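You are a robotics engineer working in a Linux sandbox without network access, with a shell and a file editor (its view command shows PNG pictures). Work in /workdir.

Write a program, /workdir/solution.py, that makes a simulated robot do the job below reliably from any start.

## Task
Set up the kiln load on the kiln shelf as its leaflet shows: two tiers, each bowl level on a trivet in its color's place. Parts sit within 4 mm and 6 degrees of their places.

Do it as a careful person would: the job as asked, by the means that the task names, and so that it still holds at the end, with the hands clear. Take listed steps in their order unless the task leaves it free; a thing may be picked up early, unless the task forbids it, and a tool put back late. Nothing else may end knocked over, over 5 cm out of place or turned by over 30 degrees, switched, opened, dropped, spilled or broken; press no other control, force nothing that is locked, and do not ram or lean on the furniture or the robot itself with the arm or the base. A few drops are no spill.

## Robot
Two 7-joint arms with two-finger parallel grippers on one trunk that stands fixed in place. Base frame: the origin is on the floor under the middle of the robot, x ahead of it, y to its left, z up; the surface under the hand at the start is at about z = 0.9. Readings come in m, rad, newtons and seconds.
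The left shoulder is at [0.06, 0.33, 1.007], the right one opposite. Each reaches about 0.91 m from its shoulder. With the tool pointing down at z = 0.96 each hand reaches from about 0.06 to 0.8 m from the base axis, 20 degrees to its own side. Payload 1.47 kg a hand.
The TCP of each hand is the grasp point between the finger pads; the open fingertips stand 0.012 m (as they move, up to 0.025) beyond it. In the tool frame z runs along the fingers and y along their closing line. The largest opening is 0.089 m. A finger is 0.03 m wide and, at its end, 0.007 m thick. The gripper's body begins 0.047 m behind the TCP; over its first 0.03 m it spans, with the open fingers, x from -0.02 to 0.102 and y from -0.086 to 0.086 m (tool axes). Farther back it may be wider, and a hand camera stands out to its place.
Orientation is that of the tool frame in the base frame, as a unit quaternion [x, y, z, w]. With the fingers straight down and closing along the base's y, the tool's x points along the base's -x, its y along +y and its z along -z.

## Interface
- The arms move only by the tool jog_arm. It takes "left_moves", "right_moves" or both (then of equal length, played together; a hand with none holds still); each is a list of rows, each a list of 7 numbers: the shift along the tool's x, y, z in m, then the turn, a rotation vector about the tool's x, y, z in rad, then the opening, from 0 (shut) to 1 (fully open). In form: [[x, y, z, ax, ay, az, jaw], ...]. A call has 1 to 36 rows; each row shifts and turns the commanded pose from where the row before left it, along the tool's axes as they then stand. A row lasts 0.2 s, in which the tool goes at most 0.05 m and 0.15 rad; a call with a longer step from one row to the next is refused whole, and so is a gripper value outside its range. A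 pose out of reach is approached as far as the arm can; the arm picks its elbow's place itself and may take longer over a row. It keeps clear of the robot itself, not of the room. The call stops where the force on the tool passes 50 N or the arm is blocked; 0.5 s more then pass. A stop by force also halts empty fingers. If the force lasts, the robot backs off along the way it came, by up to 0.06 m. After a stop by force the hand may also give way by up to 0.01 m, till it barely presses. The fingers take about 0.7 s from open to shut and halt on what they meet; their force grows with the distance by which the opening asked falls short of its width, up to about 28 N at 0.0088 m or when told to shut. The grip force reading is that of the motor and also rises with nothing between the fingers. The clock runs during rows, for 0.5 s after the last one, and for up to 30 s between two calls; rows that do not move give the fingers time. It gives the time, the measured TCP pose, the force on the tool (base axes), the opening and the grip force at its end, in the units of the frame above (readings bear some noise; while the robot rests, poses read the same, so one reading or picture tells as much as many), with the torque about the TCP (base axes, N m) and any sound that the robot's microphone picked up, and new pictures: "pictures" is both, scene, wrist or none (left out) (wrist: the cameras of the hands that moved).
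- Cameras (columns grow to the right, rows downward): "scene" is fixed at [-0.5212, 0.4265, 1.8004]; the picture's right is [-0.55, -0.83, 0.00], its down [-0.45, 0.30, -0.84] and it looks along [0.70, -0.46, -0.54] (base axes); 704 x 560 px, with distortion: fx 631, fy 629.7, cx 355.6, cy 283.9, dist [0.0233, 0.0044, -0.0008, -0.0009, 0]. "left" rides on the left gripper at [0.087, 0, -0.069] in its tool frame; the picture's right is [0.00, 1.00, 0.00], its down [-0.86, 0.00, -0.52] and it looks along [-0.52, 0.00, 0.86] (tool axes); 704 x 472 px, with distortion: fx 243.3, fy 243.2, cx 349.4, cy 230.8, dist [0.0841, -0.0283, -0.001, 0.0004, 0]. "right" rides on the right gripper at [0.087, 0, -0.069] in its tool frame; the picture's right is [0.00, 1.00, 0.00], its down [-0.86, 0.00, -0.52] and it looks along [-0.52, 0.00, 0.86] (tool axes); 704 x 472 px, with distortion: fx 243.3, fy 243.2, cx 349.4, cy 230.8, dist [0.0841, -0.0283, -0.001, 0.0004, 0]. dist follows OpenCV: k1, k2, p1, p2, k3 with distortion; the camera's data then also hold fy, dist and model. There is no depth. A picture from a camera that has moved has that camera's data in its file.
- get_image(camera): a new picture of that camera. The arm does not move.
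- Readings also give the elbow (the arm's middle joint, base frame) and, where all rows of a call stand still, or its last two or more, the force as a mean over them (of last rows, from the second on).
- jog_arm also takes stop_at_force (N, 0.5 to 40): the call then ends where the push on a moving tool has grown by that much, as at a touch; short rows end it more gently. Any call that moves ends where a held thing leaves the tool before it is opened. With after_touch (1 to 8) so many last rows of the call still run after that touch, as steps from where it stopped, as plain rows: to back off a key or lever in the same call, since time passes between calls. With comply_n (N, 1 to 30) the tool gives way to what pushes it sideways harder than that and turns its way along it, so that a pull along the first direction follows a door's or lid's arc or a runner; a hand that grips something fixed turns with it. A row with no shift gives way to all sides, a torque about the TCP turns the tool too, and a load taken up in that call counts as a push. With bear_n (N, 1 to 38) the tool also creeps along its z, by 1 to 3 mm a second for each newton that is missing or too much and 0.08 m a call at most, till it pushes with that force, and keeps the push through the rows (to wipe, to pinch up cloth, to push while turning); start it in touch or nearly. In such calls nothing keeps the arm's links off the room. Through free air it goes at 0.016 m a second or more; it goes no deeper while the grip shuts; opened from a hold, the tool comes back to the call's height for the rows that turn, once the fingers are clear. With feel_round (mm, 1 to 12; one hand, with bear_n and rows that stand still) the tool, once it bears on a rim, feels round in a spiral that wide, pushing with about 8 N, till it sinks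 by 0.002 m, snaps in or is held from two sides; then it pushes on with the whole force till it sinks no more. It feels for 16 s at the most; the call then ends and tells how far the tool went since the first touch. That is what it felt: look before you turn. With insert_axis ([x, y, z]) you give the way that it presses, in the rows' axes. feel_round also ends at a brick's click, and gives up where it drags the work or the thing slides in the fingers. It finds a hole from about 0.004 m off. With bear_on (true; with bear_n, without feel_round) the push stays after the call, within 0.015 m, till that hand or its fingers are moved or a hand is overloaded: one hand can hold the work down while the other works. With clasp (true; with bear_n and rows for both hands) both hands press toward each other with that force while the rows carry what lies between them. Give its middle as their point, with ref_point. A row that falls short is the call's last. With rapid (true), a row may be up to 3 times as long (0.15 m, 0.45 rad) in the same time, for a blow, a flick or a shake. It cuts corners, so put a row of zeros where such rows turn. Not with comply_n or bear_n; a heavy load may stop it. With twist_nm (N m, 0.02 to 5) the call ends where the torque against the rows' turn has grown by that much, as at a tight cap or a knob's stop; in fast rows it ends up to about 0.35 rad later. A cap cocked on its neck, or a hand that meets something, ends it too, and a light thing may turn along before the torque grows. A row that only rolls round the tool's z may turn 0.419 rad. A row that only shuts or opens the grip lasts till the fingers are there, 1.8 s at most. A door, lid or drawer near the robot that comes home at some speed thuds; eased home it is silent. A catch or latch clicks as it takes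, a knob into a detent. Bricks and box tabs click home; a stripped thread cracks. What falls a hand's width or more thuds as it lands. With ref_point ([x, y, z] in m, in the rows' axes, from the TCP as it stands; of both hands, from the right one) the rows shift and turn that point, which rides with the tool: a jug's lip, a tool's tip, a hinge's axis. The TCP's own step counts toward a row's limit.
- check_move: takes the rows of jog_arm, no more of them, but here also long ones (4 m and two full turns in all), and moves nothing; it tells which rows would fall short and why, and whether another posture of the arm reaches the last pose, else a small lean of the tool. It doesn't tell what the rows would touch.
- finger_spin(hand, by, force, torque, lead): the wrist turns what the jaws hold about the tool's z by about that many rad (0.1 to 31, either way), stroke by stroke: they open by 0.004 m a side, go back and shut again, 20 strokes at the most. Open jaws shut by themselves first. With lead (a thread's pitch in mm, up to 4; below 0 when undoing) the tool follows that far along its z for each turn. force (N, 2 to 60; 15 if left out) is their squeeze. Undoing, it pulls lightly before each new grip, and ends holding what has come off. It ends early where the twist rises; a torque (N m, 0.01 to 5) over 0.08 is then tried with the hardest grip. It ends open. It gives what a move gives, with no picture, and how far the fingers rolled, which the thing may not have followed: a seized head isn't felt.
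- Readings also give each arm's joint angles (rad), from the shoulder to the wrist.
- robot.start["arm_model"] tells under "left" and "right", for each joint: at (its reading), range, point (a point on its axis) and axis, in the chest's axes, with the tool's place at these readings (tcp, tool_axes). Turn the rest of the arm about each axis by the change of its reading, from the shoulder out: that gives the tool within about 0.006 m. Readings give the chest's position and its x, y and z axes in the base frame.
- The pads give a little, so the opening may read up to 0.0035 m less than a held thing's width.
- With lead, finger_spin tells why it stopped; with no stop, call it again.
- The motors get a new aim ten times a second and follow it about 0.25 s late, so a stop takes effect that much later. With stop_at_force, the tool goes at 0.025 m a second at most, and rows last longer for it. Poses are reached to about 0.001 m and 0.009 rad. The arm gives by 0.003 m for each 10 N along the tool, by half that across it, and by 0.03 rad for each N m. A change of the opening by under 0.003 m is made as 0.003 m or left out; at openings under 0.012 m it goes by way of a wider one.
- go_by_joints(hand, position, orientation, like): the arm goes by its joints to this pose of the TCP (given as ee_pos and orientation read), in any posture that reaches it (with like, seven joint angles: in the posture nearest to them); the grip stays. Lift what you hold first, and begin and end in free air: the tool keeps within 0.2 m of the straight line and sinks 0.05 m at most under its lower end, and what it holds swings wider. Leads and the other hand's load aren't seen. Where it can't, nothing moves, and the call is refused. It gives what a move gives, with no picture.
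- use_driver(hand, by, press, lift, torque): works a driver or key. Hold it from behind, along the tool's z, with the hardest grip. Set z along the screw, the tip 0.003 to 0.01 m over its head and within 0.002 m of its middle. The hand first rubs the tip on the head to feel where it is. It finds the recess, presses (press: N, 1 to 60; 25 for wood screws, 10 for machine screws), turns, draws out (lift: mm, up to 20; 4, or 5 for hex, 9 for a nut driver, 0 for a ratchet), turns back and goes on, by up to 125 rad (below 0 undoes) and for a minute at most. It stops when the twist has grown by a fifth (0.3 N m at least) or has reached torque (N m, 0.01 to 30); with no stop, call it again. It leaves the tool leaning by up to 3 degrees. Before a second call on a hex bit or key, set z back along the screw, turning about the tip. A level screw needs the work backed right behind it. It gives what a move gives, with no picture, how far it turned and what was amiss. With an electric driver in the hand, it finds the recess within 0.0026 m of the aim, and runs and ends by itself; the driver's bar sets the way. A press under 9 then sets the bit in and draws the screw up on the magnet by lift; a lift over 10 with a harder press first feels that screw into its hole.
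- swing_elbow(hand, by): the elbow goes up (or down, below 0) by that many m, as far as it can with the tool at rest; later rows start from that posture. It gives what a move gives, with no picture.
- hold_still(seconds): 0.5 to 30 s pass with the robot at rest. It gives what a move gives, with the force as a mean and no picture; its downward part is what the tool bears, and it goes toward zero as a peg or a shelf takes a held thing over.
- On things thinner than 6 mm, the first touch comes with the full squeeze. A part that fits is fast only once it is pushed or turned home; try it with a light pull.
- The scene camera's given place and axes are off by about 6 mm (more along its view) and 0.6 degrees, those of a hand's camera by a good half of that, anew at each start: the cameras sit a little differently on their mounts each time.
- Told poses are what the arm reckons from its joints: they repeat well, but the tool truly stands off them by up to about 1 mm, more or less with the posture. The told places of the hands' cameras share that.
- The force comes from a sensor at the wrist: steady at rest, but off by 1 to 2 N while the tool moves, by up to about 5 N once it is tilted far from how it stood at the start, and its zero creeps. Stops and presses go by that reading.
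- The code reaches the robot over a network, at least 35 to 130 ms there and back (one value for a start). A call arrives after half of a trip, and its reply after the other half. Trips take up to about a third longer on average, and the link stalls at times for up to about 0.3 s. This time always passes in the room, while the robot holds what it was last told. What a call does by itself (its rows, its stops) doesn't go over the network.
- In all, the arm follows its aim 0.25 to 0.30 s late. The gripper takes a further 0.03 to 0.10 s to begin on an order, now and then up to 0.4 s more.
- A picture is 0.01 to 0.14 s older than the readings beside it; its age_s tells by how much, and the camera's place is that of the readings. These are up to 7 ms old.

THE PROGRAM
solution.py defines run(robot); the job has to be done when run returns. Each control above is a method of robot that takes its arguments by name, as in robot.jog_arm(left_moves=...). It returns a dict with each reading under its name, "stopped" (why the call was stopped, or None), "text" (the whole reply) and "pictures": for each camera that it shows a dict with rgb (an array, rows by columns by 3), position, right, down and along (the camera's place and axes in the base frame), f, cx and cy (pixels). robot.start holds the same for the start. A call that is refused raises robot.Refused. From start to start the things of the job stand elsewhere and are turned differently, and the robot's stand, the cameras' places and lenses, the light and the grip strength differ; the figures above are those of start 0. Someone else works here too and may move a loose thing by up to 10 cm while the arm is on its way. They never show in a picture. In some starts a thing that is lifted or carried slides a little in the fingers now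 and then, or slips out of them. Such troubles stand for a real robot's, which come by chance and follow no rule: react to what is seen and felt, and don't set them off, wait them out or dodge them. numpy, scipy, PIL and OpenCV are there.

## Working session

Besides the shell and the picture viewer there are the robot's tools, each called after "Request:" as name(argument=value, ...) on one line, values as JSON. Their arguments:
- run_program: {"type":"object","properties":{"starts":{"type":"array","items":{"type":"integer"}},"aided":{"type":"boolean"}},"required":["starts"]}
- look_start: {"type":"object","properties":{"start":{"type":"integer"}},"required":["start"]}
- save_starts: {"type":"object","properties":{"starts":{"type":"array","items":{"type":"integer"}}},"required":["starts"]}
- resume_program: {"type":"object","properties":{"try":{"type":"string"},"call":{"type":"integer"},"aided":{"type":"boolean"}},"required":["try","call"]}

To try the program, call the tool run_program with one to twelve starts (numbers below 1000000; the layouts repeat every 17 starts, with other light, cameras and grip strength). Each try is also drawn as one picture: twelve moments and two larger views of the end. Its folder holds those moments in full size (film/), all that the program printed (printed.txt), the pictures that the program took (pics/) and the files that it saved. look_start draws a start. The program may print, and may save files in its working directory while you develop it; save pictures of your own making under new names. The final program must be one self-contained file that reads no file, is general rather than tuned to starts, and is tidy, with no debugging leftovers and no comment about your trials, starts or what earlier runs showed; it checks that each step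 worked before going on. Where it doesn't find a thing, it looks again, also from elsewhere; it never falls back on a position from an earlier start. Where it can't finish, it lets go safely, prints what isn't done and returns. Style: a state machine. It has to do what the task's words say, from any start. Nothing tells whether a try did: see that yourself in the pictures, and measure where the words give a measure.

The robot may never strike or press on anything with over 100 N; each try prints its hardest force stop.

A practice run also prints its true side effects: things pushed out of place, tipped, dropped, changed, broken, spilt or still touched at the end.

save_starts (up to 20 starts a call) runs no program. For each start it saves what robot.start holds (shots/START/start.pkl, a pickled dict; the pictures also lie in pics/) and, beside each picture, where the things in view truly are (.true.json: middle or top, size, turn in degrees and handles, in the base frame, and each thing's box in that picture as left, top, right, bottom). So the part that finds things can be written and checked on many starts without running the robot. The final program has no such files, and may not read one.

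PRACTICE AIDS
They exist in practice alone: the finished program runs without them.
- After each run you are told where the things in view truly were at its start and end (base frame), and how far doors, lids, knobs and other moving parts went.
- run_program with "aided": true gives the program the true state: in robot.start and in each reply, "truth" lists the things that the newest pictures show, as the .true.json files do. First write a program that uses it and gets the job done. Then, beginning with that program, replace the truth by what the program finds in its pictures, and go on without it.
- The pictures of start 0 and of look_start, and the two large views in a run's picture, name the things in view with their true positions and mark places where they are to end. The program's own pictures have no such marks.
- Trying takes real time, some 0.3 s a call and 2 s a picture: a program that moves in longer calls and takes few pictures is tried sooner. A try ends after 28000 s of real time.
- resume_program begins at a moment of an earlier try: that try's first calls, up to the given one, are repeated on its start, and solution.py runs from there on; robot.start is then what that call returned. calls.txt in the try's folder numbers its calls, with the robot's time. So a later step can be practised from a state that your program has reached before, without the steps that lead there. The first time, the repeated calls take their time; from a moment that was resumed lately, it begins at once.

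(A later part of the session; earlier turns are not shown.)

Request:
run_program(starts=[13,15,10,2], aided=true)

```text
start 13: the program ran to its end; ended at 1877 s after 1097 calls; force stops 0; side effects: spare trivet was pushed out of place; picture: runs/013_start13/film.png
truly, at the start (base frame, m): kiln shelf middle [0.419, -0.1, 0.907], turned 173.0 degrees; kiln post middle [0.595, -0.05, 0.927], turned -57.0 degrees; kiln post middle [0.645, 0.139, 0.927], turned -55.0 degrees; kiln post middle [0.582, -0.171, 0.927], turned -141.0 degrees; kiln post middle [0.692, -0.247, 0.927], turned 150.0 degrees; steel deck middle [0.55, -0.31, 0.92], turned -90.0 degrees; wing trivet middle [0.587, 0.22, 0.91], turned -139.0 degrees; red enamel bowl middle [0.599, -0.56, 0.91], turned -30.0 degrees; wing trivet middle [0.419, 0.089, 0.91], turned 21.0 degrees; yellow enamel bowl middle [0.639, -0.458, 0.91], turned 59.0 degrees; wing trivet middle [0.485, 0.038, 0.91], turned -89.0 degrees; green enamel bowl middle [0.463, -0.479, 0.91], turned -74.0 degrees; wing trivet middle [0.565, 0.016, 0.91], turned -30.0 degrees; blue enamel bowl middle [0.69, -0.557, 0.91], turned 74.0 degrees; wing trivet middle [0.322, 0.129, 0.91], turned 4.0 degrees; orange enamel bowl middle [0.539, -0.446, 0.91], turned 56.0 degrees
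truly, at the end (base frame, m): kiln shelf middle [0.419, -0.1, 0.907], turned 173.0 degrees; kiln post middle [0.482, -0.18, 0.936], turned -64.0 degrees; kiln post middle [0.357, -0.019, 0.936], turned -83.0 degrees; kiln post middle [0.339, -0.163, 0.936], turned -133.0 degrees; kiln post middle [0.499, -0.037, 0.936], turned 173.0 degrees; steel deck middle [0.419, -0.101, 0.975], turned 173.0 degrees; wing trivet middle [0.411, -0.155, 0.975], turned 174.0 degrees; red enamel bowl middle [0.448, -0.136, 0.929], turned 23.0 degrees; wing trivet middle [0.395, -0.061, 0.921], turned -68.0 degrees; yellow enamel bowl middle [0.383, -0.128, 0.929], turned 112.0 degrees; green enamel bowl middle [0.457, -0.071, 0.929], turned -24.0 degrees; wing trivet middle [0.454, -0.135, 0.921], turned -67.0 degrees; blue enamel bowl middle [0.388, -0.062, 0.929], turned -91.0 degrees; wing trivet middle [0.461, -0.069, 0.921], turned -67.0 degrees; orange enamel bowl middle [0.426, -0.259, 0.91], turned 82.0 degrees; wing trivet middle [0.385, -0.072, 0.981], turned -60.0 degrees
carry was stopped: stopped in row 4 (right hand): the held thing left the tool;
carry was stopped: stopped in row 5 (left hand): the held thing left the tool; 
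carry was stopped: stopped in row 5 (left hand): the held thing left the tool; 
A thing that the job needs is not to be found.
Not done: trivet for the white bowl, orange bowl, purple bowl, white bowl

start 15: the program ran to its end; ended at 3635 s after 2436 calls; force stops 0; side effects: load post on the floor; picture: runs/013_start15/film.png
truly, at the start (base frame, m): kiln shelf middle [0.431, -0.055, 0.907], turned 87.0 degrees; kiln post middle [0.458, 0.165, 0.927], turned 59.0 degrees; kiln post middle [0.632, -0.252, 0.927], turned 109.0 degrees; kiln post middle [0.558, -0.017, 0.927], turned 164.0 degrees; kiln post middle [0.64, -0.158, 0.927], turned -132.0 degrees; steel deck middle [0.494, -0.257, 0.92], turned -87.0 degrees; wing trivet middle [0.271, 0.012, 0.91], turned -51.0 degrees; red enamel bowl middle [0.425, -0.418, 0.91], turned -146.0 degrees; wing trivet middle [0.292, -0.142, 0.91], turned -118.0 degrees; yellow enamel bowl middle [0.539, -0.392, 0.91], turned -166.0 degrees; wing trivet middle [0.499, 0.083, 0.91], turned -66.0 degrees; green enamel bowl middle [0.61, -0.476, 0.91], turned 177.0 degrees; wing trivet middle [0.549, 0.178, 0.91], turned -112.0 degrees; blue enamel bowl middle [0.502, -0.47, 0.91], turned -72.0 degrees; wing trivet middle [0.333, 0.105, 0.91], turned -81.0 degrees; orange enamel bowl middle [0.633, -0.359, 0.91], turned 25.0 degrees
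truly, at the end (base frame, m): kiln shelf middle [0.431, -0.055, 0.907], turned 87.0 degrees; kiln post middle [0.458, 0.165, 0.927], turned 59.0 degrees; kiln post middle [0.291, 0.067, 0.011], turned 5.0 degrees; kiln post middle [0.558, -0.017, 0.927], turned 164.0 degrees; kiln post middle [0.64, -0.158, 0.927], turned -132.0 degrees; steel deck middle [0.494, -0.257, 0.92], turned -87.0 degrees; wing trivet middle [0.466, -0.085, 0.921], turned -33.0 degrees; red enamel bowl middle [0.395, -0.086, 0.929], turned -88.0 degrees; wing trivet middle [0.398, -0.091, 0.921], turned -154.0 degrees; yellow enamel bowl middle [0.417, 0.097, 0.91], turned -122.0 degrees; wing trivet middle [0.404, -0.015, 0.921], turned -33.0 degrees; green enamel bowl middle [0.462, -0.089, 0.929], turned -126.0 degrees; wing trivet middle [0.549, 0.178, 0.91], turned -112.0 degrees; blue enamel bowl middle [0.576, -0.08, 0.91], turned -27.0 degrees; wing trivet middle [0.468, -0.029, 0.921], turned -154.0 degrees; orange enamel bowl middle [0.633, -0.359, 0.91], turned 25.0 degrees
carry was stopped: stopped in row 4 (right hand): the held thing left the tool;
grasp was stopped: the fingers shut to 26.1 mm
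grasp was stopped: the fingers shut to 26.1 mm
grasp was stopped: the fingers shut to 26.1 mm
grasp was stopped: the fingers shut to 28.4 mm
grasp was stopped: the fingers shut to 0.0 mm
grasp was stopped: the fingers shut to 26.1 mm
grasp was stopped: the fingers shut to 26.1 mm
grasp was stopped: the fingers shut to 28.4 mm
grasp was stopped: the fingers shut to 27.1 mm
Not done: yellow bowl, blue bowl, back left post, back right post, front left post, front right post, deck, trivet for the orange bowl, trivet for the purple bowl, trivet for the white bowl, orange bowl, purple bowl, white bowl

start 10: the program ran to its end; ended at 1121 s after 694 calls; force stops 0; side effects: none; picture: runs/013_start10/film.png
truly, at the start (base frame, m): kiln shelf middle [0.543, -0.062, 0.907], turned 180.0 degrees; kiln post middle [0.541, 0.083, 0.927], turned 143.0 degrees; kiln post middle [0.449, 0.068, 0.927], turned 68.0 degrees; kiln post middle [0.677, 0.012, 0.927], turned -36.0 degrees; kiln post middle [0.663, 0.138, 0.927], turned 5.0 degrees; steel deck middle [0.604, -0.258, 0.92], turned -90.0 degrees; wing trivet middle [0.645, 0.197, 0.91], turned -96.0 degrees; red enamel bowl middle [0.698, -0.396, 0.91], turned -152.0 degrees; wing trivet middle [0.528, 0.14, 0.91], turned 77.0 degrees; yellow enamel bowl middle [0.75, -0.243, 0.91], turned 61.0 degrees; wing trivet middle [0.458, 0.125, 0.91], turned 83.0 degrees; green enamel bowl middle [0.727, -0.541, 0.91], turned -102.0 degrees; wing trivet middle [0.609, 0.112, 0.91], turned -10.0 degrees; blue enamel bowl middle [0.613, -0.49, 0.91], turned 160.0 degrees; wing trivet middle [0.39, 0.009, 0.91], turned -69.0 degrees; orange enamel bowl middle [0.376, -0.116, 0.91], turned 96.0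 degrees
truly, at the end (base frame, m): kiln shelf middle [0.542, -0.062, 0.907], turned 180.0 degrees; kiln post middle [0.471, -0.134, 0.936], turned 128.0 degrees; kiln post middle [0.471, 0.01, 0.936], turned -53.0 degrees; steel deck middle [0.542, -0.062, 0.975], turned 180.0 degrees; wing trivet middle [0.496, -0.034, 0.975], turned 60.0 degrees; wing trivet middle [0.537, -0.106, 0.975], turned 59.0 degrees; orange enamel bowl middle [0.541, -0.109, 0.983], turned 50.0 degrees; purple enamel bowl middle [0.584, -0.039, 0.983], turned 60.0 degrees; wing trivet middle [0.588, -0.035, 0.975], turned -60.0 degrees; white enamel bowl middle [0.502, -0.036, 0.983], turned -60.0 degrees; firing fork middle [0.42, -0.435, 0.911], turned -86.0 degrees; settling jar lid middle [0.52, 0.25, 1.02], turned -90.0 degrees; settling jar middle [0.52, 0.25, 0.962], turned -90.0 degrees; firebrick scrap middle [0.62, -0.592, 0.902], turned -70.0 degrees; trivet middle [0.477, -0.84, 0.959], turned -90.0 degrees; firing rack middle [0.47, -0.84, 0.942], turned -90.0 degrees
The kiln load is set up.

start 2: the program ran to its end; ended at 1082 s after 660 calls; force stops 0; side effects: none; picture: runs/013_start2/film.png
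truly, at the start (base frame, m): kiln shelf middle [0.514, -0.19, 0.907], turned -96.0 degrees; kiln post middle [0.432, 0.048, 0.927], turned 140.0 degrees; kiln post middle [0.391, -0.035, 0.927], turned 3.0 degrees; kiln post middle [0.66, -0.074, 0.927], turned -69.0 degrees; kiln post middle [0.379, -0.315, 0.927], turned 125.0 degrees; steel deck middle [0.58, -0.393, 0.92], turned -89.0 degrees; wing trivet middle [0.372, -0.184, 0.91], turned -19.0 degrees; red enamel bowl middle [0.575, -0.636, 0.91], turned -101.0 degrees; wing trivet middle [0.659, -0.143, 0.91], turned -69.0 degrees; yellow enamel bowl middle [0.745, -0.402, 0.91], turned -78.0 degrees; wing trivet middle [0.38, 0.225, 0.91], turned -77.0 degrees; green enamel bowl middle [0.521, -0.528, 0.91], turned 167.0 degrees; wing trivet middle [0.54, -0.029, 0.91], turned -58.0 degrees; blue enamel bowl middle [0.685, -0.621, 0.91], turned -64.0 degrees; wing trivet middle [0.452, -0.008, 0.91], turned 100.0 degrees; orange enamel bowl middle [0.714, -0.488, 0.91], turned -65.0 degrees
truly, at the end (base frame, m): kiln shelf middle [0.514, -0.189, 0.907], turned -96.0 degrees; kiln post middle [0.435, -0.253, 0.936], turned 29.0 degrees; kiln post middle [0.451, -0.11, 0.936], turned -60.0 degrees; kiln post middle [0.578, -0.269, 0.936], turned 137.0 degrees; steel deck middle [0.515, -0.19, 0.975], turned -96.0 degrees; yellow enamel bowl middle [0.544, -0.226, 0.929], turned -144.0 degrees; wing trivet middle [0.549, -0.227, 0.921], turned -96.0 degrees; wing trivet middle [0.568, -0.196, 0.975], turned -96.0 degrees; blue enamel bowl middle [0.477, -0.22, 0.929], turned -113.0 degrees; wing trivet middle [0.476, -0.213, 0.921], turned 23.0 degrees; orange enamel bowl middle [0.563, -0.196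, 0.983], turned -11.0 degrees; wing trivet middle [0.482, -0.233, 0.975], turned 144.0 degrees; purple enamel bowl middle [0.494, -0.146, 0.983], turned 47.0 degrees; wing trivet middle [0.501, -0.146, 0.975], turned -96.0 degrees; white enamel bowl middle [0.486, -0.228, 0.983], turned -106.0 degrees; firing fork middle [0.42, -0.585, 0.911], turned -86.0 degrees
The kiln load is set up.
```

```bash
cd /workdir && grep -v -E '^\s+[0-9]+   (base|shut|held|touch|hover|check)|free |hyp' runs/013_start13/log.txt | cut -c1-220 | head -150
```

```text
   64 17 views 64 spots 22 things [[0.1, -0.6, -9.8, 4.1, -3.8, 0.5], [1.0, 0.3, -1.6, -0.2, -0.2, 2.1]]
   64 trivet for the red bowl right cost 0.1 [0.563 0.011] pitch -0.00 0.00
   96 trivet for the yellow bowl right cost 0.1 [0.479 0.038] pitch 0.00 0.00
  117 trivet for the green bowl right cost 0.1 [0.323 0.123] pitch 0.00 0.00
  140 trivet for the blue bowl right cost 0.2 [0.421 0.084] pitch 0.00 0.00
  163 red bowl right cost 0.8 [ 0.599 -0.56 ] pitch 0.00 0.00
  188 yellow bowl right cost 0.5 [ 0.639 -0.458] pitch 0.00 0.00
  199 STOP carry: stopped in row 4 (right hand): the held thing left the tool; the commanded pose is now the measured one
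  199   recover [ 0.636 -0.463  0.98 ] 0.0105
  217 INSPECT [ 0.641 -0.459  0.91 ] right 4
  217   truth [('bowl', [0.643, -0.46, 0.91], 0), ('bowl', [0.69, -0.557, 0.91], 0), ('bowl', [0.539, -0.446, 0.91], 0)]
   review bowl orange 0.89 [-0.2 -0.1 -0.0|-0.0 0.0 0.0]  
   review bowl blue 0.83 [0.1 -0.4 -0.0|-0.0 0.0 -0.0]  
   review bowl white 0.80 [0.1 -0.1 -0.0|-0.0 0.0 0.0]  
   found bowl yellow 0.83 [ 0.644 -0.46   0.91 ] tilt 0 from [ 0.641 -0.459  0.91 ]
  217 yellow bowl right cost 0.7 [ 0.644 -0.46 ] pitch 0.00 0.00
  245 green bowl right cost 0.7 [ 0.464 -0.479] pitch 0.00 -0.00
  269 blue bowl right cost 0.7 [ 0.691 -0.557] pitch -0.15 -0.15
  296 back left post right cost 0.0 [ 0.595 -0.05 ] pitch 0.00 0.00
  318 back right post right cost 0.0 [ 0.582 -0.171] pitch -0.00 -0.00
  339 front left post right cost 0.1 [ 0.692 -0.247] pitch -0.00 -0.00
  369 front right post left cost 0.4 [0.645 0.139] pitch -0.00 -0.00
  380 STOP carry: stopped in row 5 (left hand): the held thing left the tool; the commanded pose is now the measured one
  380   recover [0.633 0.131 1.007] 0.0
  397 INSPECT [0.633 0.132 0.928] left 4
  397   truth [('post', [0.646, 0.14, 0.927], 0)]
   review trivet  0.80 [0.1 -0.0 0.0|-0.0 -0.0 -0.4]  
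   review trivet  0.84 [-0.1 0.5 -0.0|-0.0 0.0 -0.0]  
   found post  0.83 [0.645 0.14  0.927] tilt 0 from [0.633 0.132 0.928]
  397 front right post left cost 0.1 [0.645 0.14 ] pitch -0.00 -0.00
  439 INSPECT [ 0.357 -0.02   0.936] left 4
   review shelf  0.81 [-0.1 -0.7 -0.1|0.0 0.0 -0.2]  
   review post  0.78 [0.5 -0.7 -0.1|0.0 -0.0 0.0] off [-0.8 0.3 -0.1|-0.0 -0.0 -150.0] 
   review bowl green 0.81 [0.2 -0.8 -0.0|0.0 -0.0 0.0] off [-1.5 0.3 -0.0|-0.0 -0.0 0.0] 
   review bowl blue 0.85 [1.7 1.0 -3.2|-0.4 -1.5 -0.0] off [-0.2 1.3 -3.2|-0.4 -1.5 -0.0] 
   review bowl yellow 0.76 [-0.4 0.6 -0.0|0.0 -0.0 -0.0] off [-1.7 0.5 -0.0|0.0 -0.0 -0.0] 
  439   VACATE blue bowl
  439 blue bowl left cost 0.9 [ 0.391 -0.063] pitch -0.01 0.00
  478 INSPECT [ 0.389 -0.06   0.93 ] left 4
   review shelf  0.77 [-0.0 -0.1 -0.1|0.0 -0.0 -0.0]  
   review post  0.81 [-0.1 0.2 -0.1|0.0 -0.0 0.0] off [-0.6 0.2 -0.2|-0.0 -0.0 -150.0] 
   review post  0.79 [0.5 -0.4 -0.0|-0.0 0.0 0.0] off [-0.3 -0.5 -0.0|-0.0 0.0 -45.0] 
   review post  0.79 [0.0 0.3 -0.1|0.0 -0.0 0.0] off [-0.1 0.5 -0.1|0.0 -0.0 -15.0] 
   review bowl green 0.77 [-0.2 0.6 -0.1|-0.0 -0.0 -0.0] off [-1.7 0.8 -0.1|-0.0 -0.0 0.0] 
   review bowl yellow 0.74 [0.6 0.3 -0.0|-0.0 -0.0 -0.0] off [-1.1 0.8 -0.1|-0.0 -0.0 -0.0] 
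   review bowl blue 0.84 [0.8 0.9 -0.1|-0.0 0.0 0.0] off [-3.0 -0.5 -0.1|-0.0 0.0 0.0] 
   review bowl red 0.83 [-0.2 -0.5 -0.1|-0.0 -0.0 -0.0] off [-1.9 -0.1 -0.1|-0.0 -0.0 -0.0] 
  478   VACATE blue bowl
  478 blue bowl left cost 0.6 [ 0.39 -0.06] pitch -0.00 -0.00
  516 INSPECT [ 0.419 -0.1    0.907] left 4
   review shelf  0.78 [0.3 0.3 -0.1|0.0 0.0 0.1]  
   review post  0.81 [0.2 0.0 -0.1|-0.0 0.0 0.0] off [-0.8 0.1 -0.2|-0.0 -0.0 -150.0] 
   review post  0.81 [-0.1 -0.2 -0.1|0.0 0.0 0.0] off [-0.2 0.3 -0.1|0.0 -0.0 -15.0] 
   review post  0.76 [-0.2 0.1 -0.1|0.0 0.0 0.0] off [-0.3 -0.3 -0.1|0.0 0.0 -45.0] 
   review post  0.81 [0.1 -0.5 -0.1|-0.0 -0.0 -0.0] off [-0.2 -0.0 -0.1|-0.0 -0.0 15.0] 
   review bowl green 0.78 [1.2 1.2 -0.0|-0.0 -0.0 0.0] off [-0.5 2.0 -0.1|-0.0 -0.0 0.0] 
   review bowl yellow 0.76 [-0.2 0.2 -0.1|0.0 -0.0 0.0] off [-1.4 1.0 -0.1|0.0 -0.0 -0.0] 
   review bowl red 0.82 [0.2 -0.1 -0.1|-0.0 -0.0 -0.0] off [-1.7 -0.2 -0.1|-0.0 -0.0 -0.0] 
   review bowl blue 0.85 [1.7 -1.5 -0.1|-0.0 0.0 0.0] off [-1.8 -1.3 -0.1|0.0 0.0 -120.0] 
  526 deck right cost 0.5 [ 0.55 -0.31] pitch 0.00 -0.00
  561 trivet for the orange bowl left cost 0.3 [0.583 0.225] pitch -0.00 0.00
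  606 INSPECT [ 0.413 -0.149  0.975] right 4
   review deck  0.73 [-0.2 -0.0 0.2|0.0 0.0 -0.1] off [0.2 0.6 0.2|0.0 -0.0 0.1] 
   review trivet  0.90 [0.1 -0.2 0.1|0.0 -0.0 0.1] off [0.7 -0.4 0.1|0.0 0.0 120.0] 
  606 trivet for the purple bowl right cost 0.4 [ 0.65  -0.689] pitch -0.15 -0.15
  630 INSPECT [ 0.65  -0.689  0.91 ] right 4
  630   truth []
   found trivet  0.56 [ 0.65  -0.691  0.91 ] tilt 0 from [ 0.65  -0.689  0.91 ]
  630 trivet for the purple bowl right cost 0.6 [0.528 0.093] pitch 0.00 -0.00
  685 trivet for the white bowl right cost 1.4 [ 0.65  -0.691] pitch 0.30 0.30
  705 INSPECT [ 0.65  -0.691  0.91 ] right 4
  705   truth []
   found trivet  0.56 [ 0.65 -0.69  0.91] tilt 0 from [ 0.65  -0.691  0.91 ]
  705 trivet for the white bowl right cost 4.6 [ 0.65 -0.69] pitch 0.15 0.15
  772 INSPECT [ 0.382 -0.072  0.975] right 4
   review deck  0.71 [-0.3 -0.5 0.1|-0.0 0.0 -0.0] off [0.4 0.7 0.3|0.0 -0.0 0.1] 
   review trivet  0.48 [-0.6 -0.9 0.0|-0.0 -0.0 2.1] off [-0.5 0.9 0.0|-0.0 0.0 -117.9] 
   review trivet  0.92 [-0.1 -0.1 0.1|-0.0 -0.0 0.2] off [0.3 1.1 0.1|-0.0 0.0 -119.6] 
   review trivet  0.89 [-0.0 0.0 0.1|0.0 0.0 -0.2] off [0.7 -0.4 0.2|-0.0 0.0 119.8] 
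  772 orange bowl right cost 0.2 [ 0.54  -0.446] pitch 0.00 0.00
  797 purple bowl right cost 5.7 [ 0.484 -0.659] pitch -0.30 -0.30
  823 white bowl right cost 0.1 [ 0.688 -0.336] pitch -0.00 -0.00
  862 INSPECT [ 0.381 -0.072  0.984] right 4
   review deck  0.58 [0.2 0.3 -0.0|-0.0 0.0 0.0] off [0.4 0.7 0.3|0.0 0.0 0.1] 
   review bowl purple 0.87 [0.5 -0.3 -0.0|0.0 -0.0 0.0] off [2.1 -0.8 -0.0|0.0 -0.0 0.0] 
   review bowl white 0.74 [0.4 -1.1 0.0|-0.0 0.0 -0.0] off [-1.2 0.2 0.0|0.0 0.0 -120.0] 
   review bowl orange 0.88 [0.1 -0.3 0.0|0.0 -0.0 -0.0] off [-1.1 0.8 0.0|0.0 -0.0 -0.0] 
  875 INSPECT [ 0.42  -0.101  0.96 ] right 4
   review deck  0.57 [-0.2 -0.1 -0.0|0.0 0.0 0.0] off [0.3 0.7 0.2|0.0 0.0 0.1] 
   review bowl purple 0.84 [-0.2 0.7 -0.1|0.0 0.0 -0.0] off [1.9 -0.1 -0.1|0.0 -0.0 0.0] 
   review bowl orange 0.87 [0.2 0.4 -0.0|-0.0 -0.0 -0.0] off [-0.8 1.2 0.0|0.0 -0.0 -0.0] 
   review bowl white 0.82 [-1.0 0.6 3.1|2.3 1.6 0.0] off [-0.1 0.7 3.1|3.1 -1.5 -120.0] 
  875   VACATE white bowl
  875 white bowl right cost 0.1 [ 0.382 -0.072] pitch -0.03 -0.00
  908 INSPECT [ 0.381 -0.072  0.984] right 4
   review deck  0.59 [0.4 0.2 -0.0|-0.0 0.0 -0.1] off [0.4 0.7 0.2|0.0 0.0 0.1] 
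   review bowl purple 0.86 [0.1 -0.5 -0.0|0.0 -0.0 0.0] off [2.0 -0.6 -0.1|0.0 -0.0 0.0] 
   review bowl white 0.76 [-1.1 0.6 2.3|3.9 1.2 -0.0] off [1.0 0.7 2.3|3.7 -3.3 -120.0] 
   review bowl orange 0.88 [-0.2 -0.4 -0.0|0.0 -0.0 -0.0] off [-1.0 0.8 -0.0|0.0 -0.0 -0.0] 
  908   VACATE white bowl
  908 ASIDE bowl [0.35 0.06] tilt 4>0 right cost 1.3 [ 0.382 -0.073] pitch 0.06 0.00
  974 INSPECT [0.353 0.061 0.91 ] right 4
   review bowl white 0.75 [0.7 -0.5 -0.0|0.0 0.0 -0.0]  
   review trivet  0.34 [1.4 2.4 -0.0|0.0 0.0 -1.1] off [1.0 -1.4 0.0|-0.0 0.0 -119.0] LOST
 1062 SEARCH
 1158 SEARCH
   found trivet  0.89 [0.368 0.208 0.91 ] tilt 0 from [ 0.382 -0.072  0.976]
 1186 INSPECT [0.368 0.208 0.91 ] left 4
   review trivet  0.82 [-0.1 -0.5 0.0|0.0 0.0 -0.1] off [-275.5 -46.6 -65.4|-0.0 0.0 103.0] 
 1186   VACATE trivet for the white bowl
 1186 trivet for the white bowl left cost 0.5 [0.368 0.207] pitch -0.15 -0.15
 1223 INSPECT [ 0.381 -0.072  0.975] left 4
   review bowl white 0.77 [-0.1 2.0 -0.7|3.9 2.9 0.1]  
   review deck  0.50 [0.1 -0.3 -0.3|-0.0 0.0 0.0] off [0.3 0.5 -0.0|0.0 0.0 0.1] 
   review trivet  0.85 [2.5 2.0 5.1|-17.2 9.8 -2.5] off [0.5 -3.2 5.1|-0.1 24.1 -121.1] 
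   review bowl purple 0.84 [-0.0 -0.4 -0.0|0.0 -0.0 0.0] off [1.9 -1.0 -0.1|0.0 -0.0 0.0] 
   review bowl orange 0.86 [1.3 0.4 -1.5|1.9 -4.0 0.0] off [0.3 1.2 -1.5|1.9 -4.0 -0.0] 
 1223   VACATE orange bowl
 1223   VACATE trivet for the white bowl
 1262 ASIDE bowl [ 0.42 -0.26] tilt 4>0 right cost 1.4 [ 0.415 -0.149] pitch 0.08 0.00
 1298 INSPECT [ 0.425 -0.263  0.91 ] right 4
   review bowl orange 0.87 [4.7 -0.3 -0.0|-0.0 0.0 -0.0]  
   review trivet  0.89 [-1.3 0.7 0.1|0.0 -0.0 1.8] off [0.8 -1.9 0.2|0.0 0.0 121.5] 
 1298 ASIDE trivet [0.48 0.04] tilt 20>0 right cost 2.3 [ 0.378 -0.072] pitch -0.35 0.00
 1346 INSPECT [0.479 0.038 0.91 ] right 4
   review bowl white 0.79 [-0.0 -0.5 0.0|-0.2 0.3 4.4]  
   review trivet  0.91 [1.7 0.5 0.1|0.0 -0.0 0.3]  
   review bowl purple 0.87 [0.7 1.1 0.0|0.0 -0.0 -0.0] off [2.6 0.1 -0.1|0.0 -0.0 -0.0] 
 1346   VACATE purple bowl
 1346 ASIDE bowl [ 0.59 -0.05] tilt 0>0 right cost 1.2 [ 0.463 -0.084] pitch 0.00 0.00
 1381 INSPECT [ 0.595 -0.05   0.91 ] right 4
   review bowl purple 0.81 [-0.0 -0.0 -0.0|-0.0 0.0 0.0]  
   review trivet  0.89 [-0.3 0.0 0.1|0.0 0.0 -0.6] off [0.5 1.3 0.2|0.0 0.0 -120.2] 
 1381 ASIDE bowl [0.35 0.06] tilt 5>0 right cost 0.8 [0.352 0.061] pitch -0.07 0.00
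 1428 INSPECT [0.352 0.062 0.909] right 4
 1428   truth [('bowl', [0.388, -0.062, 0.929], 0)]
   review trivet  0.90 [-0.1 -0.2 0.1|0.0 -0.0 -0.5]  
   found bowl white 0.75 [0.411 0.123 0.909] tilt 5 from [0.352 0.062 0.909]
 1457 ASIDE bowl [0.32 0.12] tilt 5>0 left cost 2.7 [0.411 0.122] pitch 0.28 0.35
 1492 INSPECT [0.323 0.123 0.91 ] left 4
   review bowl white 0.71 [4.8 3.4 -0.0|0.0 -0.0 0.0]  
 1492 trivet for the white bowl left cost 0.0 [0.481 0.039] pitch -0.00 -0.00
 1524 INSPECT [ 0.381 -0.072  0.975] left 4
   review deck  0.57 [-0.0 0.3 -0.3|-0.0 0.0 0.0] off [0.3 0.5 -0.3|0.0 0.0 0.1] 
   review trivet  0.87 [1.6 -0.1 4.4|14.2 9.4 4.2] off [1.6 -0.1 4.4|14.2 9.4 4.2] 
   review trivet  0.91 [-0.0 -0.2 0.0|-0.0 -0.0 0.4] off [0.3 1.4 0.2|0.0 0.0 -119.8] 
   review trivet  0.91 [-0.2 -0.1 0.0|-0.0 0.0 -1.3] off [1.0 -2.1 0.2|0.0 0.0 120.2] 
 1524   VACATE trivet for the white bowl
 1524 ASIDE trivet [0.48 0.04] tilt 17>0 left cost 2.0 [ 0.381 -0.073] pitch 0.30 0.00
 1541 STOP carry: stopped in row 5 (left hand): the held thing left the tool; the commanded pose is now the measured one
```

View /workdir/runs/013_start13/film.png

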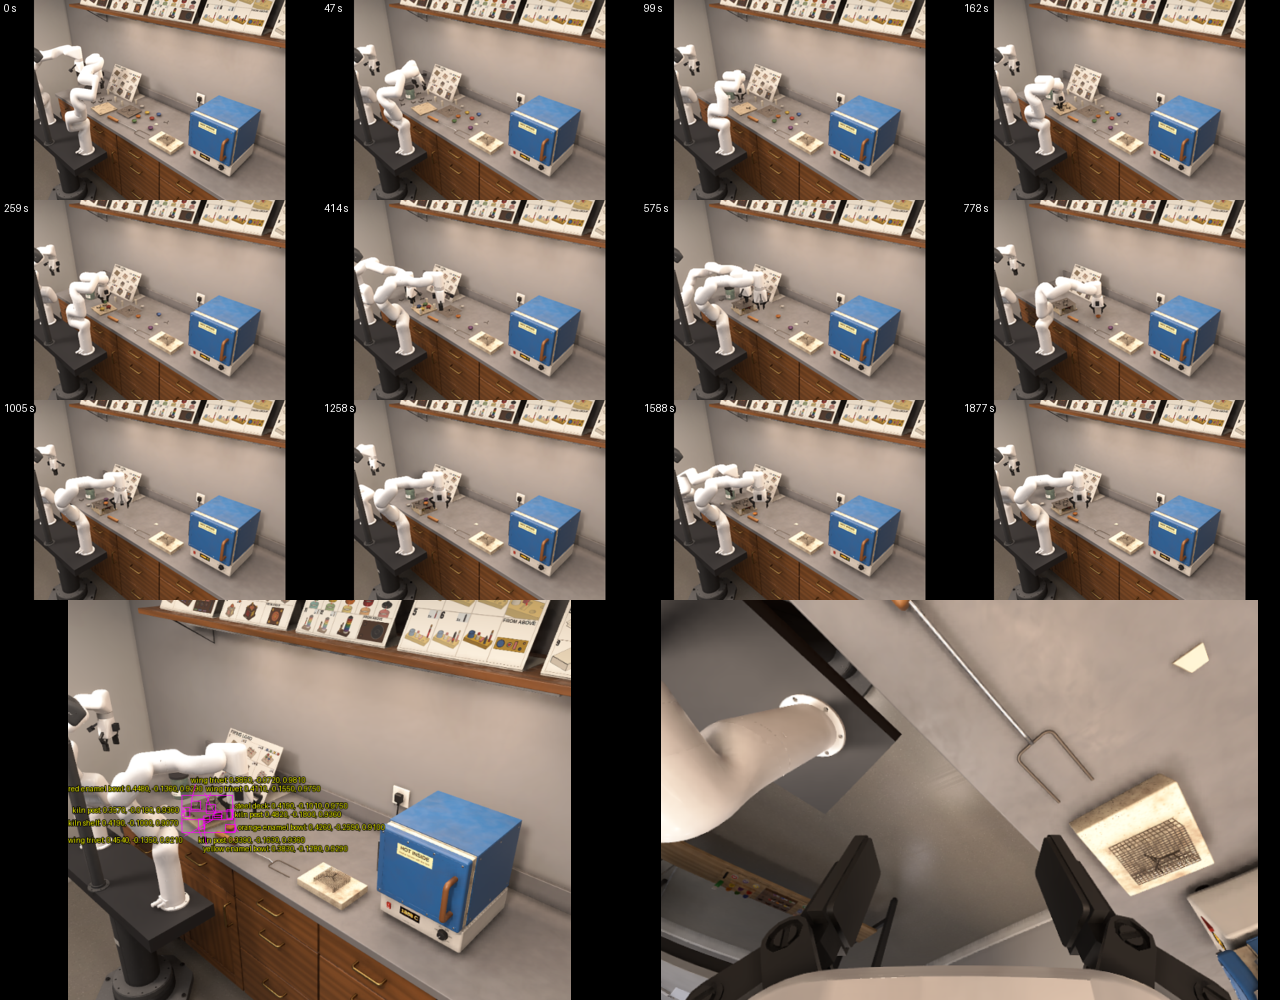

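```bash
cd /workdir && grep -v -E '^\s+[0-9]+   (base|shut|held|touch|hover|check)|free |hyp' runs/013_start15/log.txt | cut -c1-200 | head -90
```

```text
   68 17 views 49 spots 21 things [[-0.2, 1.0, -0.6, 0.2, 2.0, -1.4], [-0.3, -1.0, 5.3, 0.2, 1.8, -3.5]]
  140 34 views 111 spots 22 things [[-0.2, 1.0, -0.6, 0.2, 2.0, -1.4], [-0.3, -1.0, 5.3, 0.2, 1.8, -3.5]]
  140 trivet for the red bowl right cost 0.1 [ 0.286 -0.139] pitch -0.00 -0.00
  166 trivet for the yellow bowl right cost 0.2 [0.326 0.104] pitch 0.00 -0.00
  175 STOP carry: stopped in row 4 (right hand): the held thing left the tool; the commanded pose is now the measured one
  175   recover [0.32  0.084 0.975] 0.0
  194 INSPECT [0.327 0.102 0.91 ] right 4
  194   truth [('trivet', [0.271, 0.012, 0.91], 0), ('trivet', [0.331, 0.101, 0.91], 0)]
   review trivet  0.89 [1.0 0.0 0.1|0.0 -0.0 0.5]  
   review trivet  0.90 [1.3 -0.1 0.1|0.0 0.0 0.3]  
   found trivet  0.87 [0.325 0.101 0.91 ] tilt 0 from [0.327 0.102 0.91 ]
  194 trivet for the yellow bowl right cost 0.1 [0.493 0.081] pitch -0.00 -0.00
  220 trivet for the green bowl right cost 0.1 [0.267 0.009] pitch -0.00 -0.00
  241 trivet for the blue bowl right cost 0.1 [0.325 0.101] pitch 0.00 -0.00
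  264 red bowl right cost 0.4 [ 0.427 -0.418] pitch 0.00 -0.00
  289 yellow bowl right cost 0.7 [ 0.54  -0.391] pitch 0.00 -0.00
  314 green bowl right cost 0.4 [ 0.612 -0.476] pitch 0.00 -0.00
  339 blue bowl right cost 1.1 [ 0.504 -0.47 ] pitch 0.00 -0.00
  364 back left post right cost 0.0 [ 0.632 -0.251] pitch -0.00 -0.00
  403 INSPECT [ 0.354 -0.122  0.937] right 4
   review shelf  0.90 [-0.7 -0.2 0.1|-0.0 -0.0 0.2]  
   review post  0.24 [0.2 -0.8 0.4|0.2 7.4 -0.1] off [0.4 -0.7 0.4|-0.8 7.3 14.9] LOST
   review bowl green 0.79 [1.5 0.1 -0.0|-0.0 -0.0 0.0] off [-0.6 -0.8 -0.1|-0.0 -0.0 0.0] 
   review bowl red 0.83 [1.1 -0.2 -0.0|-0.0 -0.0 0.0] off [0.7 0.3 -0.1|-0.0 -0.0 0.0] 
   review bowl yellow 0.83 [2.2 -0.4 -0.0|0.0 0.0 0.0] off [0.1 -0.6 -0.0|0.0 0.0 0.0] 
  477 SEARCH
   found post  0.52 [0.513 0.003 0.911] tilt 90 from [ 0.355 -0.122  0.937]
  508 INSPECT [0.513 0.003 0.911] right 4
   review post  0.78 [0.5 0.1 0.1|0.0 -0.0 -0.0]  
   review shelf  0.91 [-0.1 0.5 0.1|-0.0 0.0 -0.0]  
   review post  0.50 [-0.0 -0.2 -0.8|0.2 0.0 -0.0] off [-150.6 -162.1 1.7|-68.6 -69.7 -68.6] 
   review bowl green 0.82 [-0.7 -1.2 -0.0|0.0 -0.0 -0.0] off [-1.3 -2.0 -0.1|0.0 -0.0 0.0] 
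   review bowl yellow 0.83 [-1.6 -0.1 -0.0|0.0 -0.0 -0.0] off [-1.5 -0.7 -0.1|0.0 0.0 0.0] 
   review bowl blue 0.85 [0.8 -1.2 -0.1|-0.0 -0.0 0.0] off [-0.2 -1.3 -0.1|-0.0 0.0 0.0] 
  508   VACATE back left post
  508 ASIDE bowl [ 0.58 -0.08] tilt 0>0 right cost 1.4 [ 0.466 -0.022] pitch 0.00 0.00
  547 INSPECT [ 0.578 -0.082  0.91 ] right 4
   review post  0.83 [0.4 -0.1 0.0|0.0 -0.0 -0.0]  
   review bowl blue 0.83 [1.7 -2.0 -0.0|0.0 -0.0 0.0]  
   review post  0.81 [-0.0 -0.4 0.0|-0.0 -0.0 0.0]  
   review post  0.35 [0.0 3.2 1.5|3.1 -0.0 -0.0]  LOST
   review trivet  0.88 [-0.1 0.5 -0.0|-0.0 -0.0 0.2] off [-0.3 0.1 -0.0|-0.0 0.0 -0.1] 
   review bowl green 0.86 [-0.2 0.7 -0.1|0.0 -0.0 0.0] off [-1.6 -1.3 -0.1|0.0 -0.0 0.1] 
   found post  0.53 [ 0.447 -0.013  0.916] tilt 90 from [0.513 0.003 0.911]
  547 ASIDE bowl [0.42 0.1 ] tilt 0>0 right cost 1.4 [ 0.401 -0.02 ] pitch 0.00 0.00
  592 INSPECT [0.416 0.098 0.91 ] right 4
   review bowl yellow 0.79 [1.0 0.4 -0.0|-0.0 0.0 -0.0]  
   review post  0.82 [0.3 0.7 0.0|0.0 -0.0 -0.0]  
   review trivet  0.85 [0.3 -1.3 -0.1|-0.0 -0.0 0.2] off [-0.0 -1.2 -0.1|-0.0 -0.0 0.1] 
   review trivet  0.82 [-0.3 -1.1 -0.0|-0.0 -0.0 0.3] off [-1.4 -1.0 -0.0|-0.0 -0.0 0.6] 
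   review post  0.36 [0.0 0.9 4.6|1.2 -0.0 -0.0]  LOST
  668 SEARCH
  747 SEARCH
   found post  0.63 [ 0.3   -0.231  0.911] tilt 90 from [ 0.447 -0.013  0.916]
  773 INSPECT [ 0.3   -0.231  0.911] right 4
   review post  0.57 [-8.5 4.6 -3.9|-0.5 -0.6 -0.1]  
  773 ASIDE post [ 0.28 -0.06] tilt 89>0 right cost 7.8 [ 0.303 -0.199] pitch 0.69 -0.87
  796 INSPECT [ 0.305 -0.227  0.92 ] right 4
  796   truth []
  868 SEARCH
  947 SEARCH
   found post  0.62 [ 0.3   -0.231  0.911] tilt 90 from [ 0.305 -0.227  0.92 ]
  971 INSPECT [ 0.3   -0.231  0.911] right 4
   review post  0.48 [-8.1 6.3 -3.8|1.2 -1.5 0.0]  
  971 ASIDE post [ 0.28 -0.06] tilt 89>0 right cost 7.8 [ 0.305 -0.2  ] pitch -0.85 0.70
  989 STOP grasp: the fingers shut to 26.1 mm
  989   recover [ 0.307 -0.255  0.939] 0.0261
 1006 INSPECT [ 0.306 -0.232  0.92 ] right 4
 1006   truth []
 1075 SEARCH
 1152 SEARCH
   found post  0.64 [ 0.3   -0.23   0.911] tilt 90 from [ 0.306 -0.232  0.92 ]
 1177 INSPECT [ 0.3   -0.23   0.911] right 4
   review post  0.49 [-9.6 5.4 -3.7|0.2 -1.0 0.0]  
 1177 ASIDE post [ 0.28 -0.06] tilt 91>0 right cost 8.0 [ 0.307 -0.254] pitch -0.72 0.87
 1191 STOP grasp: the fingers shut to 26.1 mm
 1191   recover [ 0.302 -0.21   0.941] 0.0261
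 1207 INSPECT [ 0.304 -0.23   0.921] right 4
 1207   truth []
 1280 SEARCH
 1358 SEARCH
   found post  0.61 [ 0.299 -0.231  0.911] tilt 90 from [ 0.304 -0.23   0.921]
 1384 INSPECT [ 0.299 -0.231  0.911] right 4
   review post  0.49 [-10.4 -5.2 3.6|-0.0 0.4 -0.0]  
 1384 ASIDE post [ 0.28 -0.06] tilt 90>0 right cost 8.1 [ 0.305 -0.254] pitch 0.71 -0.87
 1413 INSPECT [ 0.304 -0.227  0.921] right 4
 1413   truth []
 1483 SEARCH
 1564 SEARCH
   found post  0.62 [ 0.299 -0.231  0.911] tilt 90 from [ 0.304 -0.227  0.921]
```

```bash
cd /workdir && for s in 10 2; do grep -E 'INSPECT|VACATE|STOP|LOST|ASIDE|found|views' runs/013_start$s/log.txt | cut -c1-200 | head -50; done; grep -E 'check|touch' runs/013_start2/log.txt | head -70
```

```text
   69 17 views 89 spots 22 things [[-0.0, -1.4, -6.4, 1.5, 3.5, 7.8], [0.4, -0.5, -8.8, 1.9, -1.6, 1.5]]
  362 INSPECT [ 0.471 -0.134  0.936] right 4
  431 INSPECT [0.472 0.01  0.936] left 4
  431   VACATE green bowl
  431 ASIDE bowl [0.61 0.11] tilt 5>0 left cost 1.8 [ 0.578 -0.029] pitch -0.06 0.00
  492 INSPECT [0.609 0.107 0.91 ] left 4
  492   VACATE front left post
  492   VACATE trivet for the green bowl
  492 ASIDE post [0.38 0.01] tilt 0>0 left cost 1.6 [0.615 0.012] pitch 0.00 0.00
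  529 INSPECT [0.385 0.008 0.928] left 4
  629 INSPECT [ 0.543 -0.06   0.907] right 4
  629   VACATE yellow bowl
  629   VACATE green bowl
  637 ASIDE bowl [0.61 0.11] tilt 0>0 left cost 1.5 [ 0.578 -0.027] pitch 0.00 0.00
  676 INSPECT [0.609 0.107 0.91 ] left 4
  749 INSPECT [ 0.544 -0.06   0.907] right 4
  749   VACATE yellow bowl
  749   VACATE green bowl
  749 ASIDE bowl [0.38 0.01] tilt 0>0 right cost 1.3 [ 0.511 -0.097] pitch -0.00 0.00
  790 INSPECT [0.385 0.008 0.91 ] right 4
  800 ASIDE bowl [0.61 0.11] tilt 0>0 left cost 1.5 [ 0.579 -0.029] pitch 0.00 0.00
  839 INSPECT [0.609 0.107 0.91 ] left 4
  910 INSPECT [ 0.545 -0.061  0.907] right 4
 1116 INSPECT [ 0.542 -0.062  0.96 ] right 4
   68 17 views 76 spots 22 things [[0.9, 3.1, -4.4, -5.2, 4.8, -0.7], [-2.0, 3.7, -1.1, -1.0, 1.8, 0.8]]
  139 INSPECT [ 0.543 -0.226  0.922] right 4
  303 INSPECT [ 0.479 -0.217  0.93 ] right 4
  416 INSPECT [ 0.514 -0.19   0.907] right 4
  416   VACATE green bowl
  416   VACATE blue bowl
  416 ASIDE bowl [ 0.37 -0.19] tilt 0>0 right cost 1.9 [ 0.478 -0.217] pitch -0.00 0.00
  456 INSPECT [ 0.369 -0.189  0.91 ] right 4
  456 ASIDE bowl [ 0.36 -0.1 ] tilt 5>0 right cost 1.5 [ 0.483 -0.153] pitch 0.09 0.00
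  519 INSPECT [ 0.363 -0.099  0.91 ] right 4
   review trivet  0.10 [-6.1 13.3 -2.2|21.3 -1.7 -10.8] off [-7.8 -11.8 -2.2|14.1 20.4 107.3] LOST
   found trivet  0.58 [ 0.408 -0.156  0.916] tilt 27 from [ 0.486 -0.153  0.922]
  666 INSPECT [ 0.408 -0.156  0.916] right 4
  666   VACATE trivet for the green bowl
  666 ASIDE trivet [ 0.38 -0.31] tilt 27>0 right cost 3.6 [ 0.412 -0.157] pitch -0.29 0.17
  711 INSPECT [ 0.379 -0.314  0.91 ] right 4
  711 ASIDE bowl [ 0.37 -0.19] tilt 4>0 right cost 0.8 [ 0.368 -0.19 ] pitch -0.05 0.00
  771 INSPECT [ 0.369 -0.189  0.91 ] right 4
  860 INSPECT [ 0.514 -0.19   0.907] right 4
  960 INSPECT [ 0.495 -0.145  0.975] right 4
 1078 INSPECT [ 0.515 -0.19   0.96 ] right 4
   95   touch True [0.4 0.4 1.8|-0.1 0.0 0.0] [-0.2, 0.0, 0.7]
   98   check 0.86 [1.0 0.5 -0.0|-0.0 0.0 0.1] T<0.5 -0.3 -0.9|0.2 t0>
  121   touch True [0.1 -0.0 2.8|-0.2 0.3 0.0] [-0.2, -0.4, 0.7]
  159   touch True [-0.3 -0.0 -0.9|0.1 0.1 -0.0] [0.1, 0.1, 0.4]
  161   check 0.73 [-0.4 -0.8 -0.0|-0.0 0.0 -0.4] T<-0.3 -0.1 -0.9|0.7 t0>
  185   touch True [-0.5 0.5 -1.0|-0.0 -0.1 -0.1] [0.3, 0.2, 0.4]
  188   check 0.85 [-0.8 -0.1 -0.0|0.0 0.0 -1.0] T<0.1 0.2 -0.9|0.4 t0>
  210   touch True [0.3 0.6 -1.3|-0.3 0.0 -0.1] [0.4, 0.4, 0.2]
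  213   check 0.73 [0.1 0.1 0.0|-0.0 0.0 -0.0] T<1.3 -0.5 -0.9|69.4 t0>
  234   touch True [0.1 0.2 -1.1|-0.2 0.2 0.1] [0.7, 0.3, 0.2]
  237   check 0.76 [-1.7 -0.0 -0.0|0.0 0.0 -0.0] T<1.6 -0.6 -0.9|72.3 t0>
  259   touch True [-0.3 -0.4 -1.1|-0.0 -0.0 0.3] [0.2, -0.2, 0.4]
  262   check 0.77 [-1.2 -0.4 -0.0|0.0 0.0 -0.0] T<2.2 -0.0 -0.9|32.3 t0>
  285   touch True [-0.0 -0.2 -1.0|0.1 -0.3 -0.1] [0.1, 0.1, 0.5]
  287   check 0.77 [-3.0 -0.2 -0.0|-0.0 0.0 -0.0] T<1.9 -0.4 -0.9|85.3 t0>
  323   touch True [0.1 0.3 0.0|0.3 0.1 0.0] [0.6, -0.2, 0.5]
  326   check 0.68 [0.2 -0.4 -0.0|-0.0 -0.0 0.0] T<0.2 -0.5 0.1|4.4 t0>
  345   touch True [-0.2 -0.2 0.4|0.1 0.1 -0.1] [0.5, -0.2, 0.7]
  348   check 0.69 [-0.2 0.4 -0.0|-0.0 -0.0 0.0] T<0.2 -1.1 0.1|128.3 t0>
  368   touch True [0.1 0.2 -0.1|0.1 -0.0 0.1] [0.5, -0.5, 0.4]
  370   check 0.54 [-0.4 -0.3 -0.0|-0.0 -0.0 -0.0] T<0.7 -0.6 0.1|-68.7 t0>
  398   touch True [0.3 -0.1 0.0|0.1 -0.1 -0.1] [0.1, -0.6, 0.1]
  400   check 0.69 [0.1 -0.0 -0.0|-0.0 -0.0 0.0] T<0.5 0.4 0.1|-129.7 t0>
  438   touch True [-0.2 0.8 0.9|-0.1 0.1 -0.3] [0.2, 0.0, 0.4]
  501   touch True [0.1 0.1 2.1|0.2 0.1 0.3] [0.1, -0.4, 0.9]
  693   touch True [-0.2 -0.3 0.3|-0.2 -0.1 -0.1] [-0.2, -0.2, 0.4]
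  756   touch True [-0.1 0.6 0.4|-0.1 -0.1 0.3] [0.2, 0.2, 0.5]
  794   touch True [-0.3 0.2 -0.6|0.2 0.1 0.1] [0.1, -0.1, 1.0]
  797   check 0.85 [-0.8 -0.5 -0.0|0.0 0.0 -0.5] T<0.1 0.6 -0.9|0.9 t0>
  818   touch True [-0.0 -0.6 -1.0|0.2 0.0 0.3] [-0.1, 0.0, 0.8]
  820   check 0.72 [0.8 -0.2 -0.0|-0.0 0.0 -0.0] T<-0.1 -0.4 -0.9|156.4 t0>
  841   touch True [0.0 0.4 -1.1|0.2 0.1 0.1] [0.0, 0.1, 0.9]
  844   check 0.76 [-0.2 0.1 -0.0|-0.0 0.0 -0.0] T<1.7 0.0 -0.9|103.4 t0>
  879   touch True [-0.0 0.1 -0.1|0.1 0.1 0.3] [0.4, 0.0, -1.9]
  882   check 0.65 [0.2 -0.0 -0.1|-0.0 -0.0 0.1] T<0.9 -0.6 0.2|0.3 t0>
  902   touch True [-0.0 0.2 -0.5|-0.2 0.1 0.0] [-0.2, -0.2, 0.8]
  904   check 0.76 [0.1 -0.0 -0.0|-0.0 0.0 -0.3] T<-0.5 0.1 -0.5|0.6 t0>
  934   touch True [-0.1 -0.3 4.3|-0.1 0.0 0.2] [-0.3, 0.7, 0.9]
  980   touch True [0.4 -0.5 0.2|-0.2 0.4 0.0] [0.6, -0.1, 0.1]
  983   check 0.87 [0.3 -0.7 0.0|0.0 0.0 -0.7] T<-0.7 -0.2 -0.3|-0.0 t0>
 1005   touch True [1.0 0.4 -0.5|-0.1 -0.1 -0.1] [0.2, -0.1, 0.8]
 1007   check 0.75 [1.3 -0.4 -0.0|0.0 0.0 0.0] T<-0.4 -0.8 -0.3|85.2 t0>
 1034   touch True [0.1 0.0 -0.2|-0.2 -0.2 -0.1] [-0.2, 0.3, 0.9]
 1037   check 0.69 [1.2 0.8 -0.0|0.0 -0.0 0.0] T[[0.485, -0.152, 0.929], 0]
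 1060   touch True [-0.1 -0.2 -0.2|-0.2 -0.1 0.2] [0.2, -0.3, 1.1]
 1063   check 0.74 [-1.6 -0.9 0.0|0.0 -0.0 0.0] T[[0.477, -0.22, 0.929], 0]
```

```bash
cd /workdir && awk '$1>=364 && $1<=403' runs/013_start15/log.txt | head -20; grep -n -A12 ' 364 back left' runs/013_start15/log.txt | cut -c1-200; awk '$2>360 && $2<410' runs/013_start15/calls.txt | head; head -5 runs/013_start15/calls.txt; ls runs/013_start15/pics | wc -l
```

```text
  364   base shelf 0.78 [-0.0 -0.4 -0.0|-0.0 -0.0 -0.0] T<-0.3 0.1 -0.2|0.1 t0>
  364   check 0.77 [-1.0 -0.1 -0.0|-0.0 0.0 0.0] T<1.4 0.4 -1.1|-101.9 t0>
  364 back left post right cost 0.0 [ 0.632 -0.251] pitch -0.00 -0.00
  369   hover 0.70 [0.4 1.0 0.0|-0.0 0.0 -0.0] T<-1.0 0.2 0.1|34.0 t0>
  374   shut 22.1 0.66 [-0.4 0.3 -0.7|-0.2 0.1 -0.2] free [-1.7 0.1 -0.2|-0.2 2.7 0.0] T<-0.7 -0.1 0.1|34.0 t1>
  378   base shelf 0.65 [0.4 -0.4 0.0|-0.0 -0.0 -0.1] T<-0.8 0.5 -0.2|0.2 t0>
  378   held 22.1 0.70 [3.0 -0.5 -0.2|-0.1 -3.0 -0.0] T<-0.4 -0.1 0.3|33.8 t1>
  384   touch True [-0.0 0.3 3.9|0.0 0.2 0.0] [0.0, -0.2, 0.7]
  403 INSPECT [ 0.354 -0.122  0.937] right 4
87:  364 back left post right cost 0.0 [ 0.632 -0.251] pitch -0.00 -0.00
88-  369   hover 0.70 [0.4 1.0 0.0|-0.0 0.0 -0.0] T<-1.0 0.2 0.1|34.0 t0>
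89-  374   shut 22.1 0.66 [-0.4 0.3 -0.7|-0.2 0.1 -0.2] free [-1.7 0.1 -0.2|-0.2 2.7 0.0] T<-0.7 -0.1 0.1|34.0 t1>
90-  378   base shelf 0.65 [0.4 -0.4 0.0|-0.0 -0.0 -0.1] T<-0.8 0.5 -0.2|0.2 t0>
91-  378   held 22.1 0.70 [3.0 -0.5 -0.2|-0.1 -3.0 -0.0] T<-0.4 -0.1 0.3|33.8 t1>
92-  384   touch True [-0.0 0.3 3.9|0.0 0.2 0.0] [0.0, -0.2, 0.7]
93-  403 INSPECT [ 0.354 -0.122  0.937] right 4
94-     free shelf [0.9 0.9] [-0.0 0.1 0.1|-0.1 -0.1 0.0]
95-   review shelf  0.90 [-0.7 -0.2 0.1|-0.0 -0.0 0.2]  
96-     free post [0.22 0.24] [-5.6 1.3 0.4|0.2 7.4 -0.1]
97-   review post  0.24 [0.2 -0.8 0.4|0.2 7.4 -0.1] off [0.4 -0.7 0.4|-0.8 7.3 14.9] LOST
98-     free bowl [0.79 0.82] [-0.4 0.1 -1.4|2.3 1.2 0.1]
99-   review bowl green 0.79 [1.5 0.1 -0.0|-0.0 -0.0 0.0] off [-0.6 -0.8 -0.1|-0.0 -0.0 0.0] 
255 362.0 s jog_arm
256 363.1 s jog_arm
257 364.5 s jog_arm
258 364.6 s get_image
259 365.6 s check_move
260 369.2 s jog_arm
261 369.3 s get_image
262 370.3 s jog_arm
263 372.1 s jog_arm
264 373.5 s jog_arm
1 5.6 s go_by_joints
2 8.1 s go_by_joints
3 8.2 s check_move
4 10.8 s jog_arm
5 10.8 s get_image
1498
```

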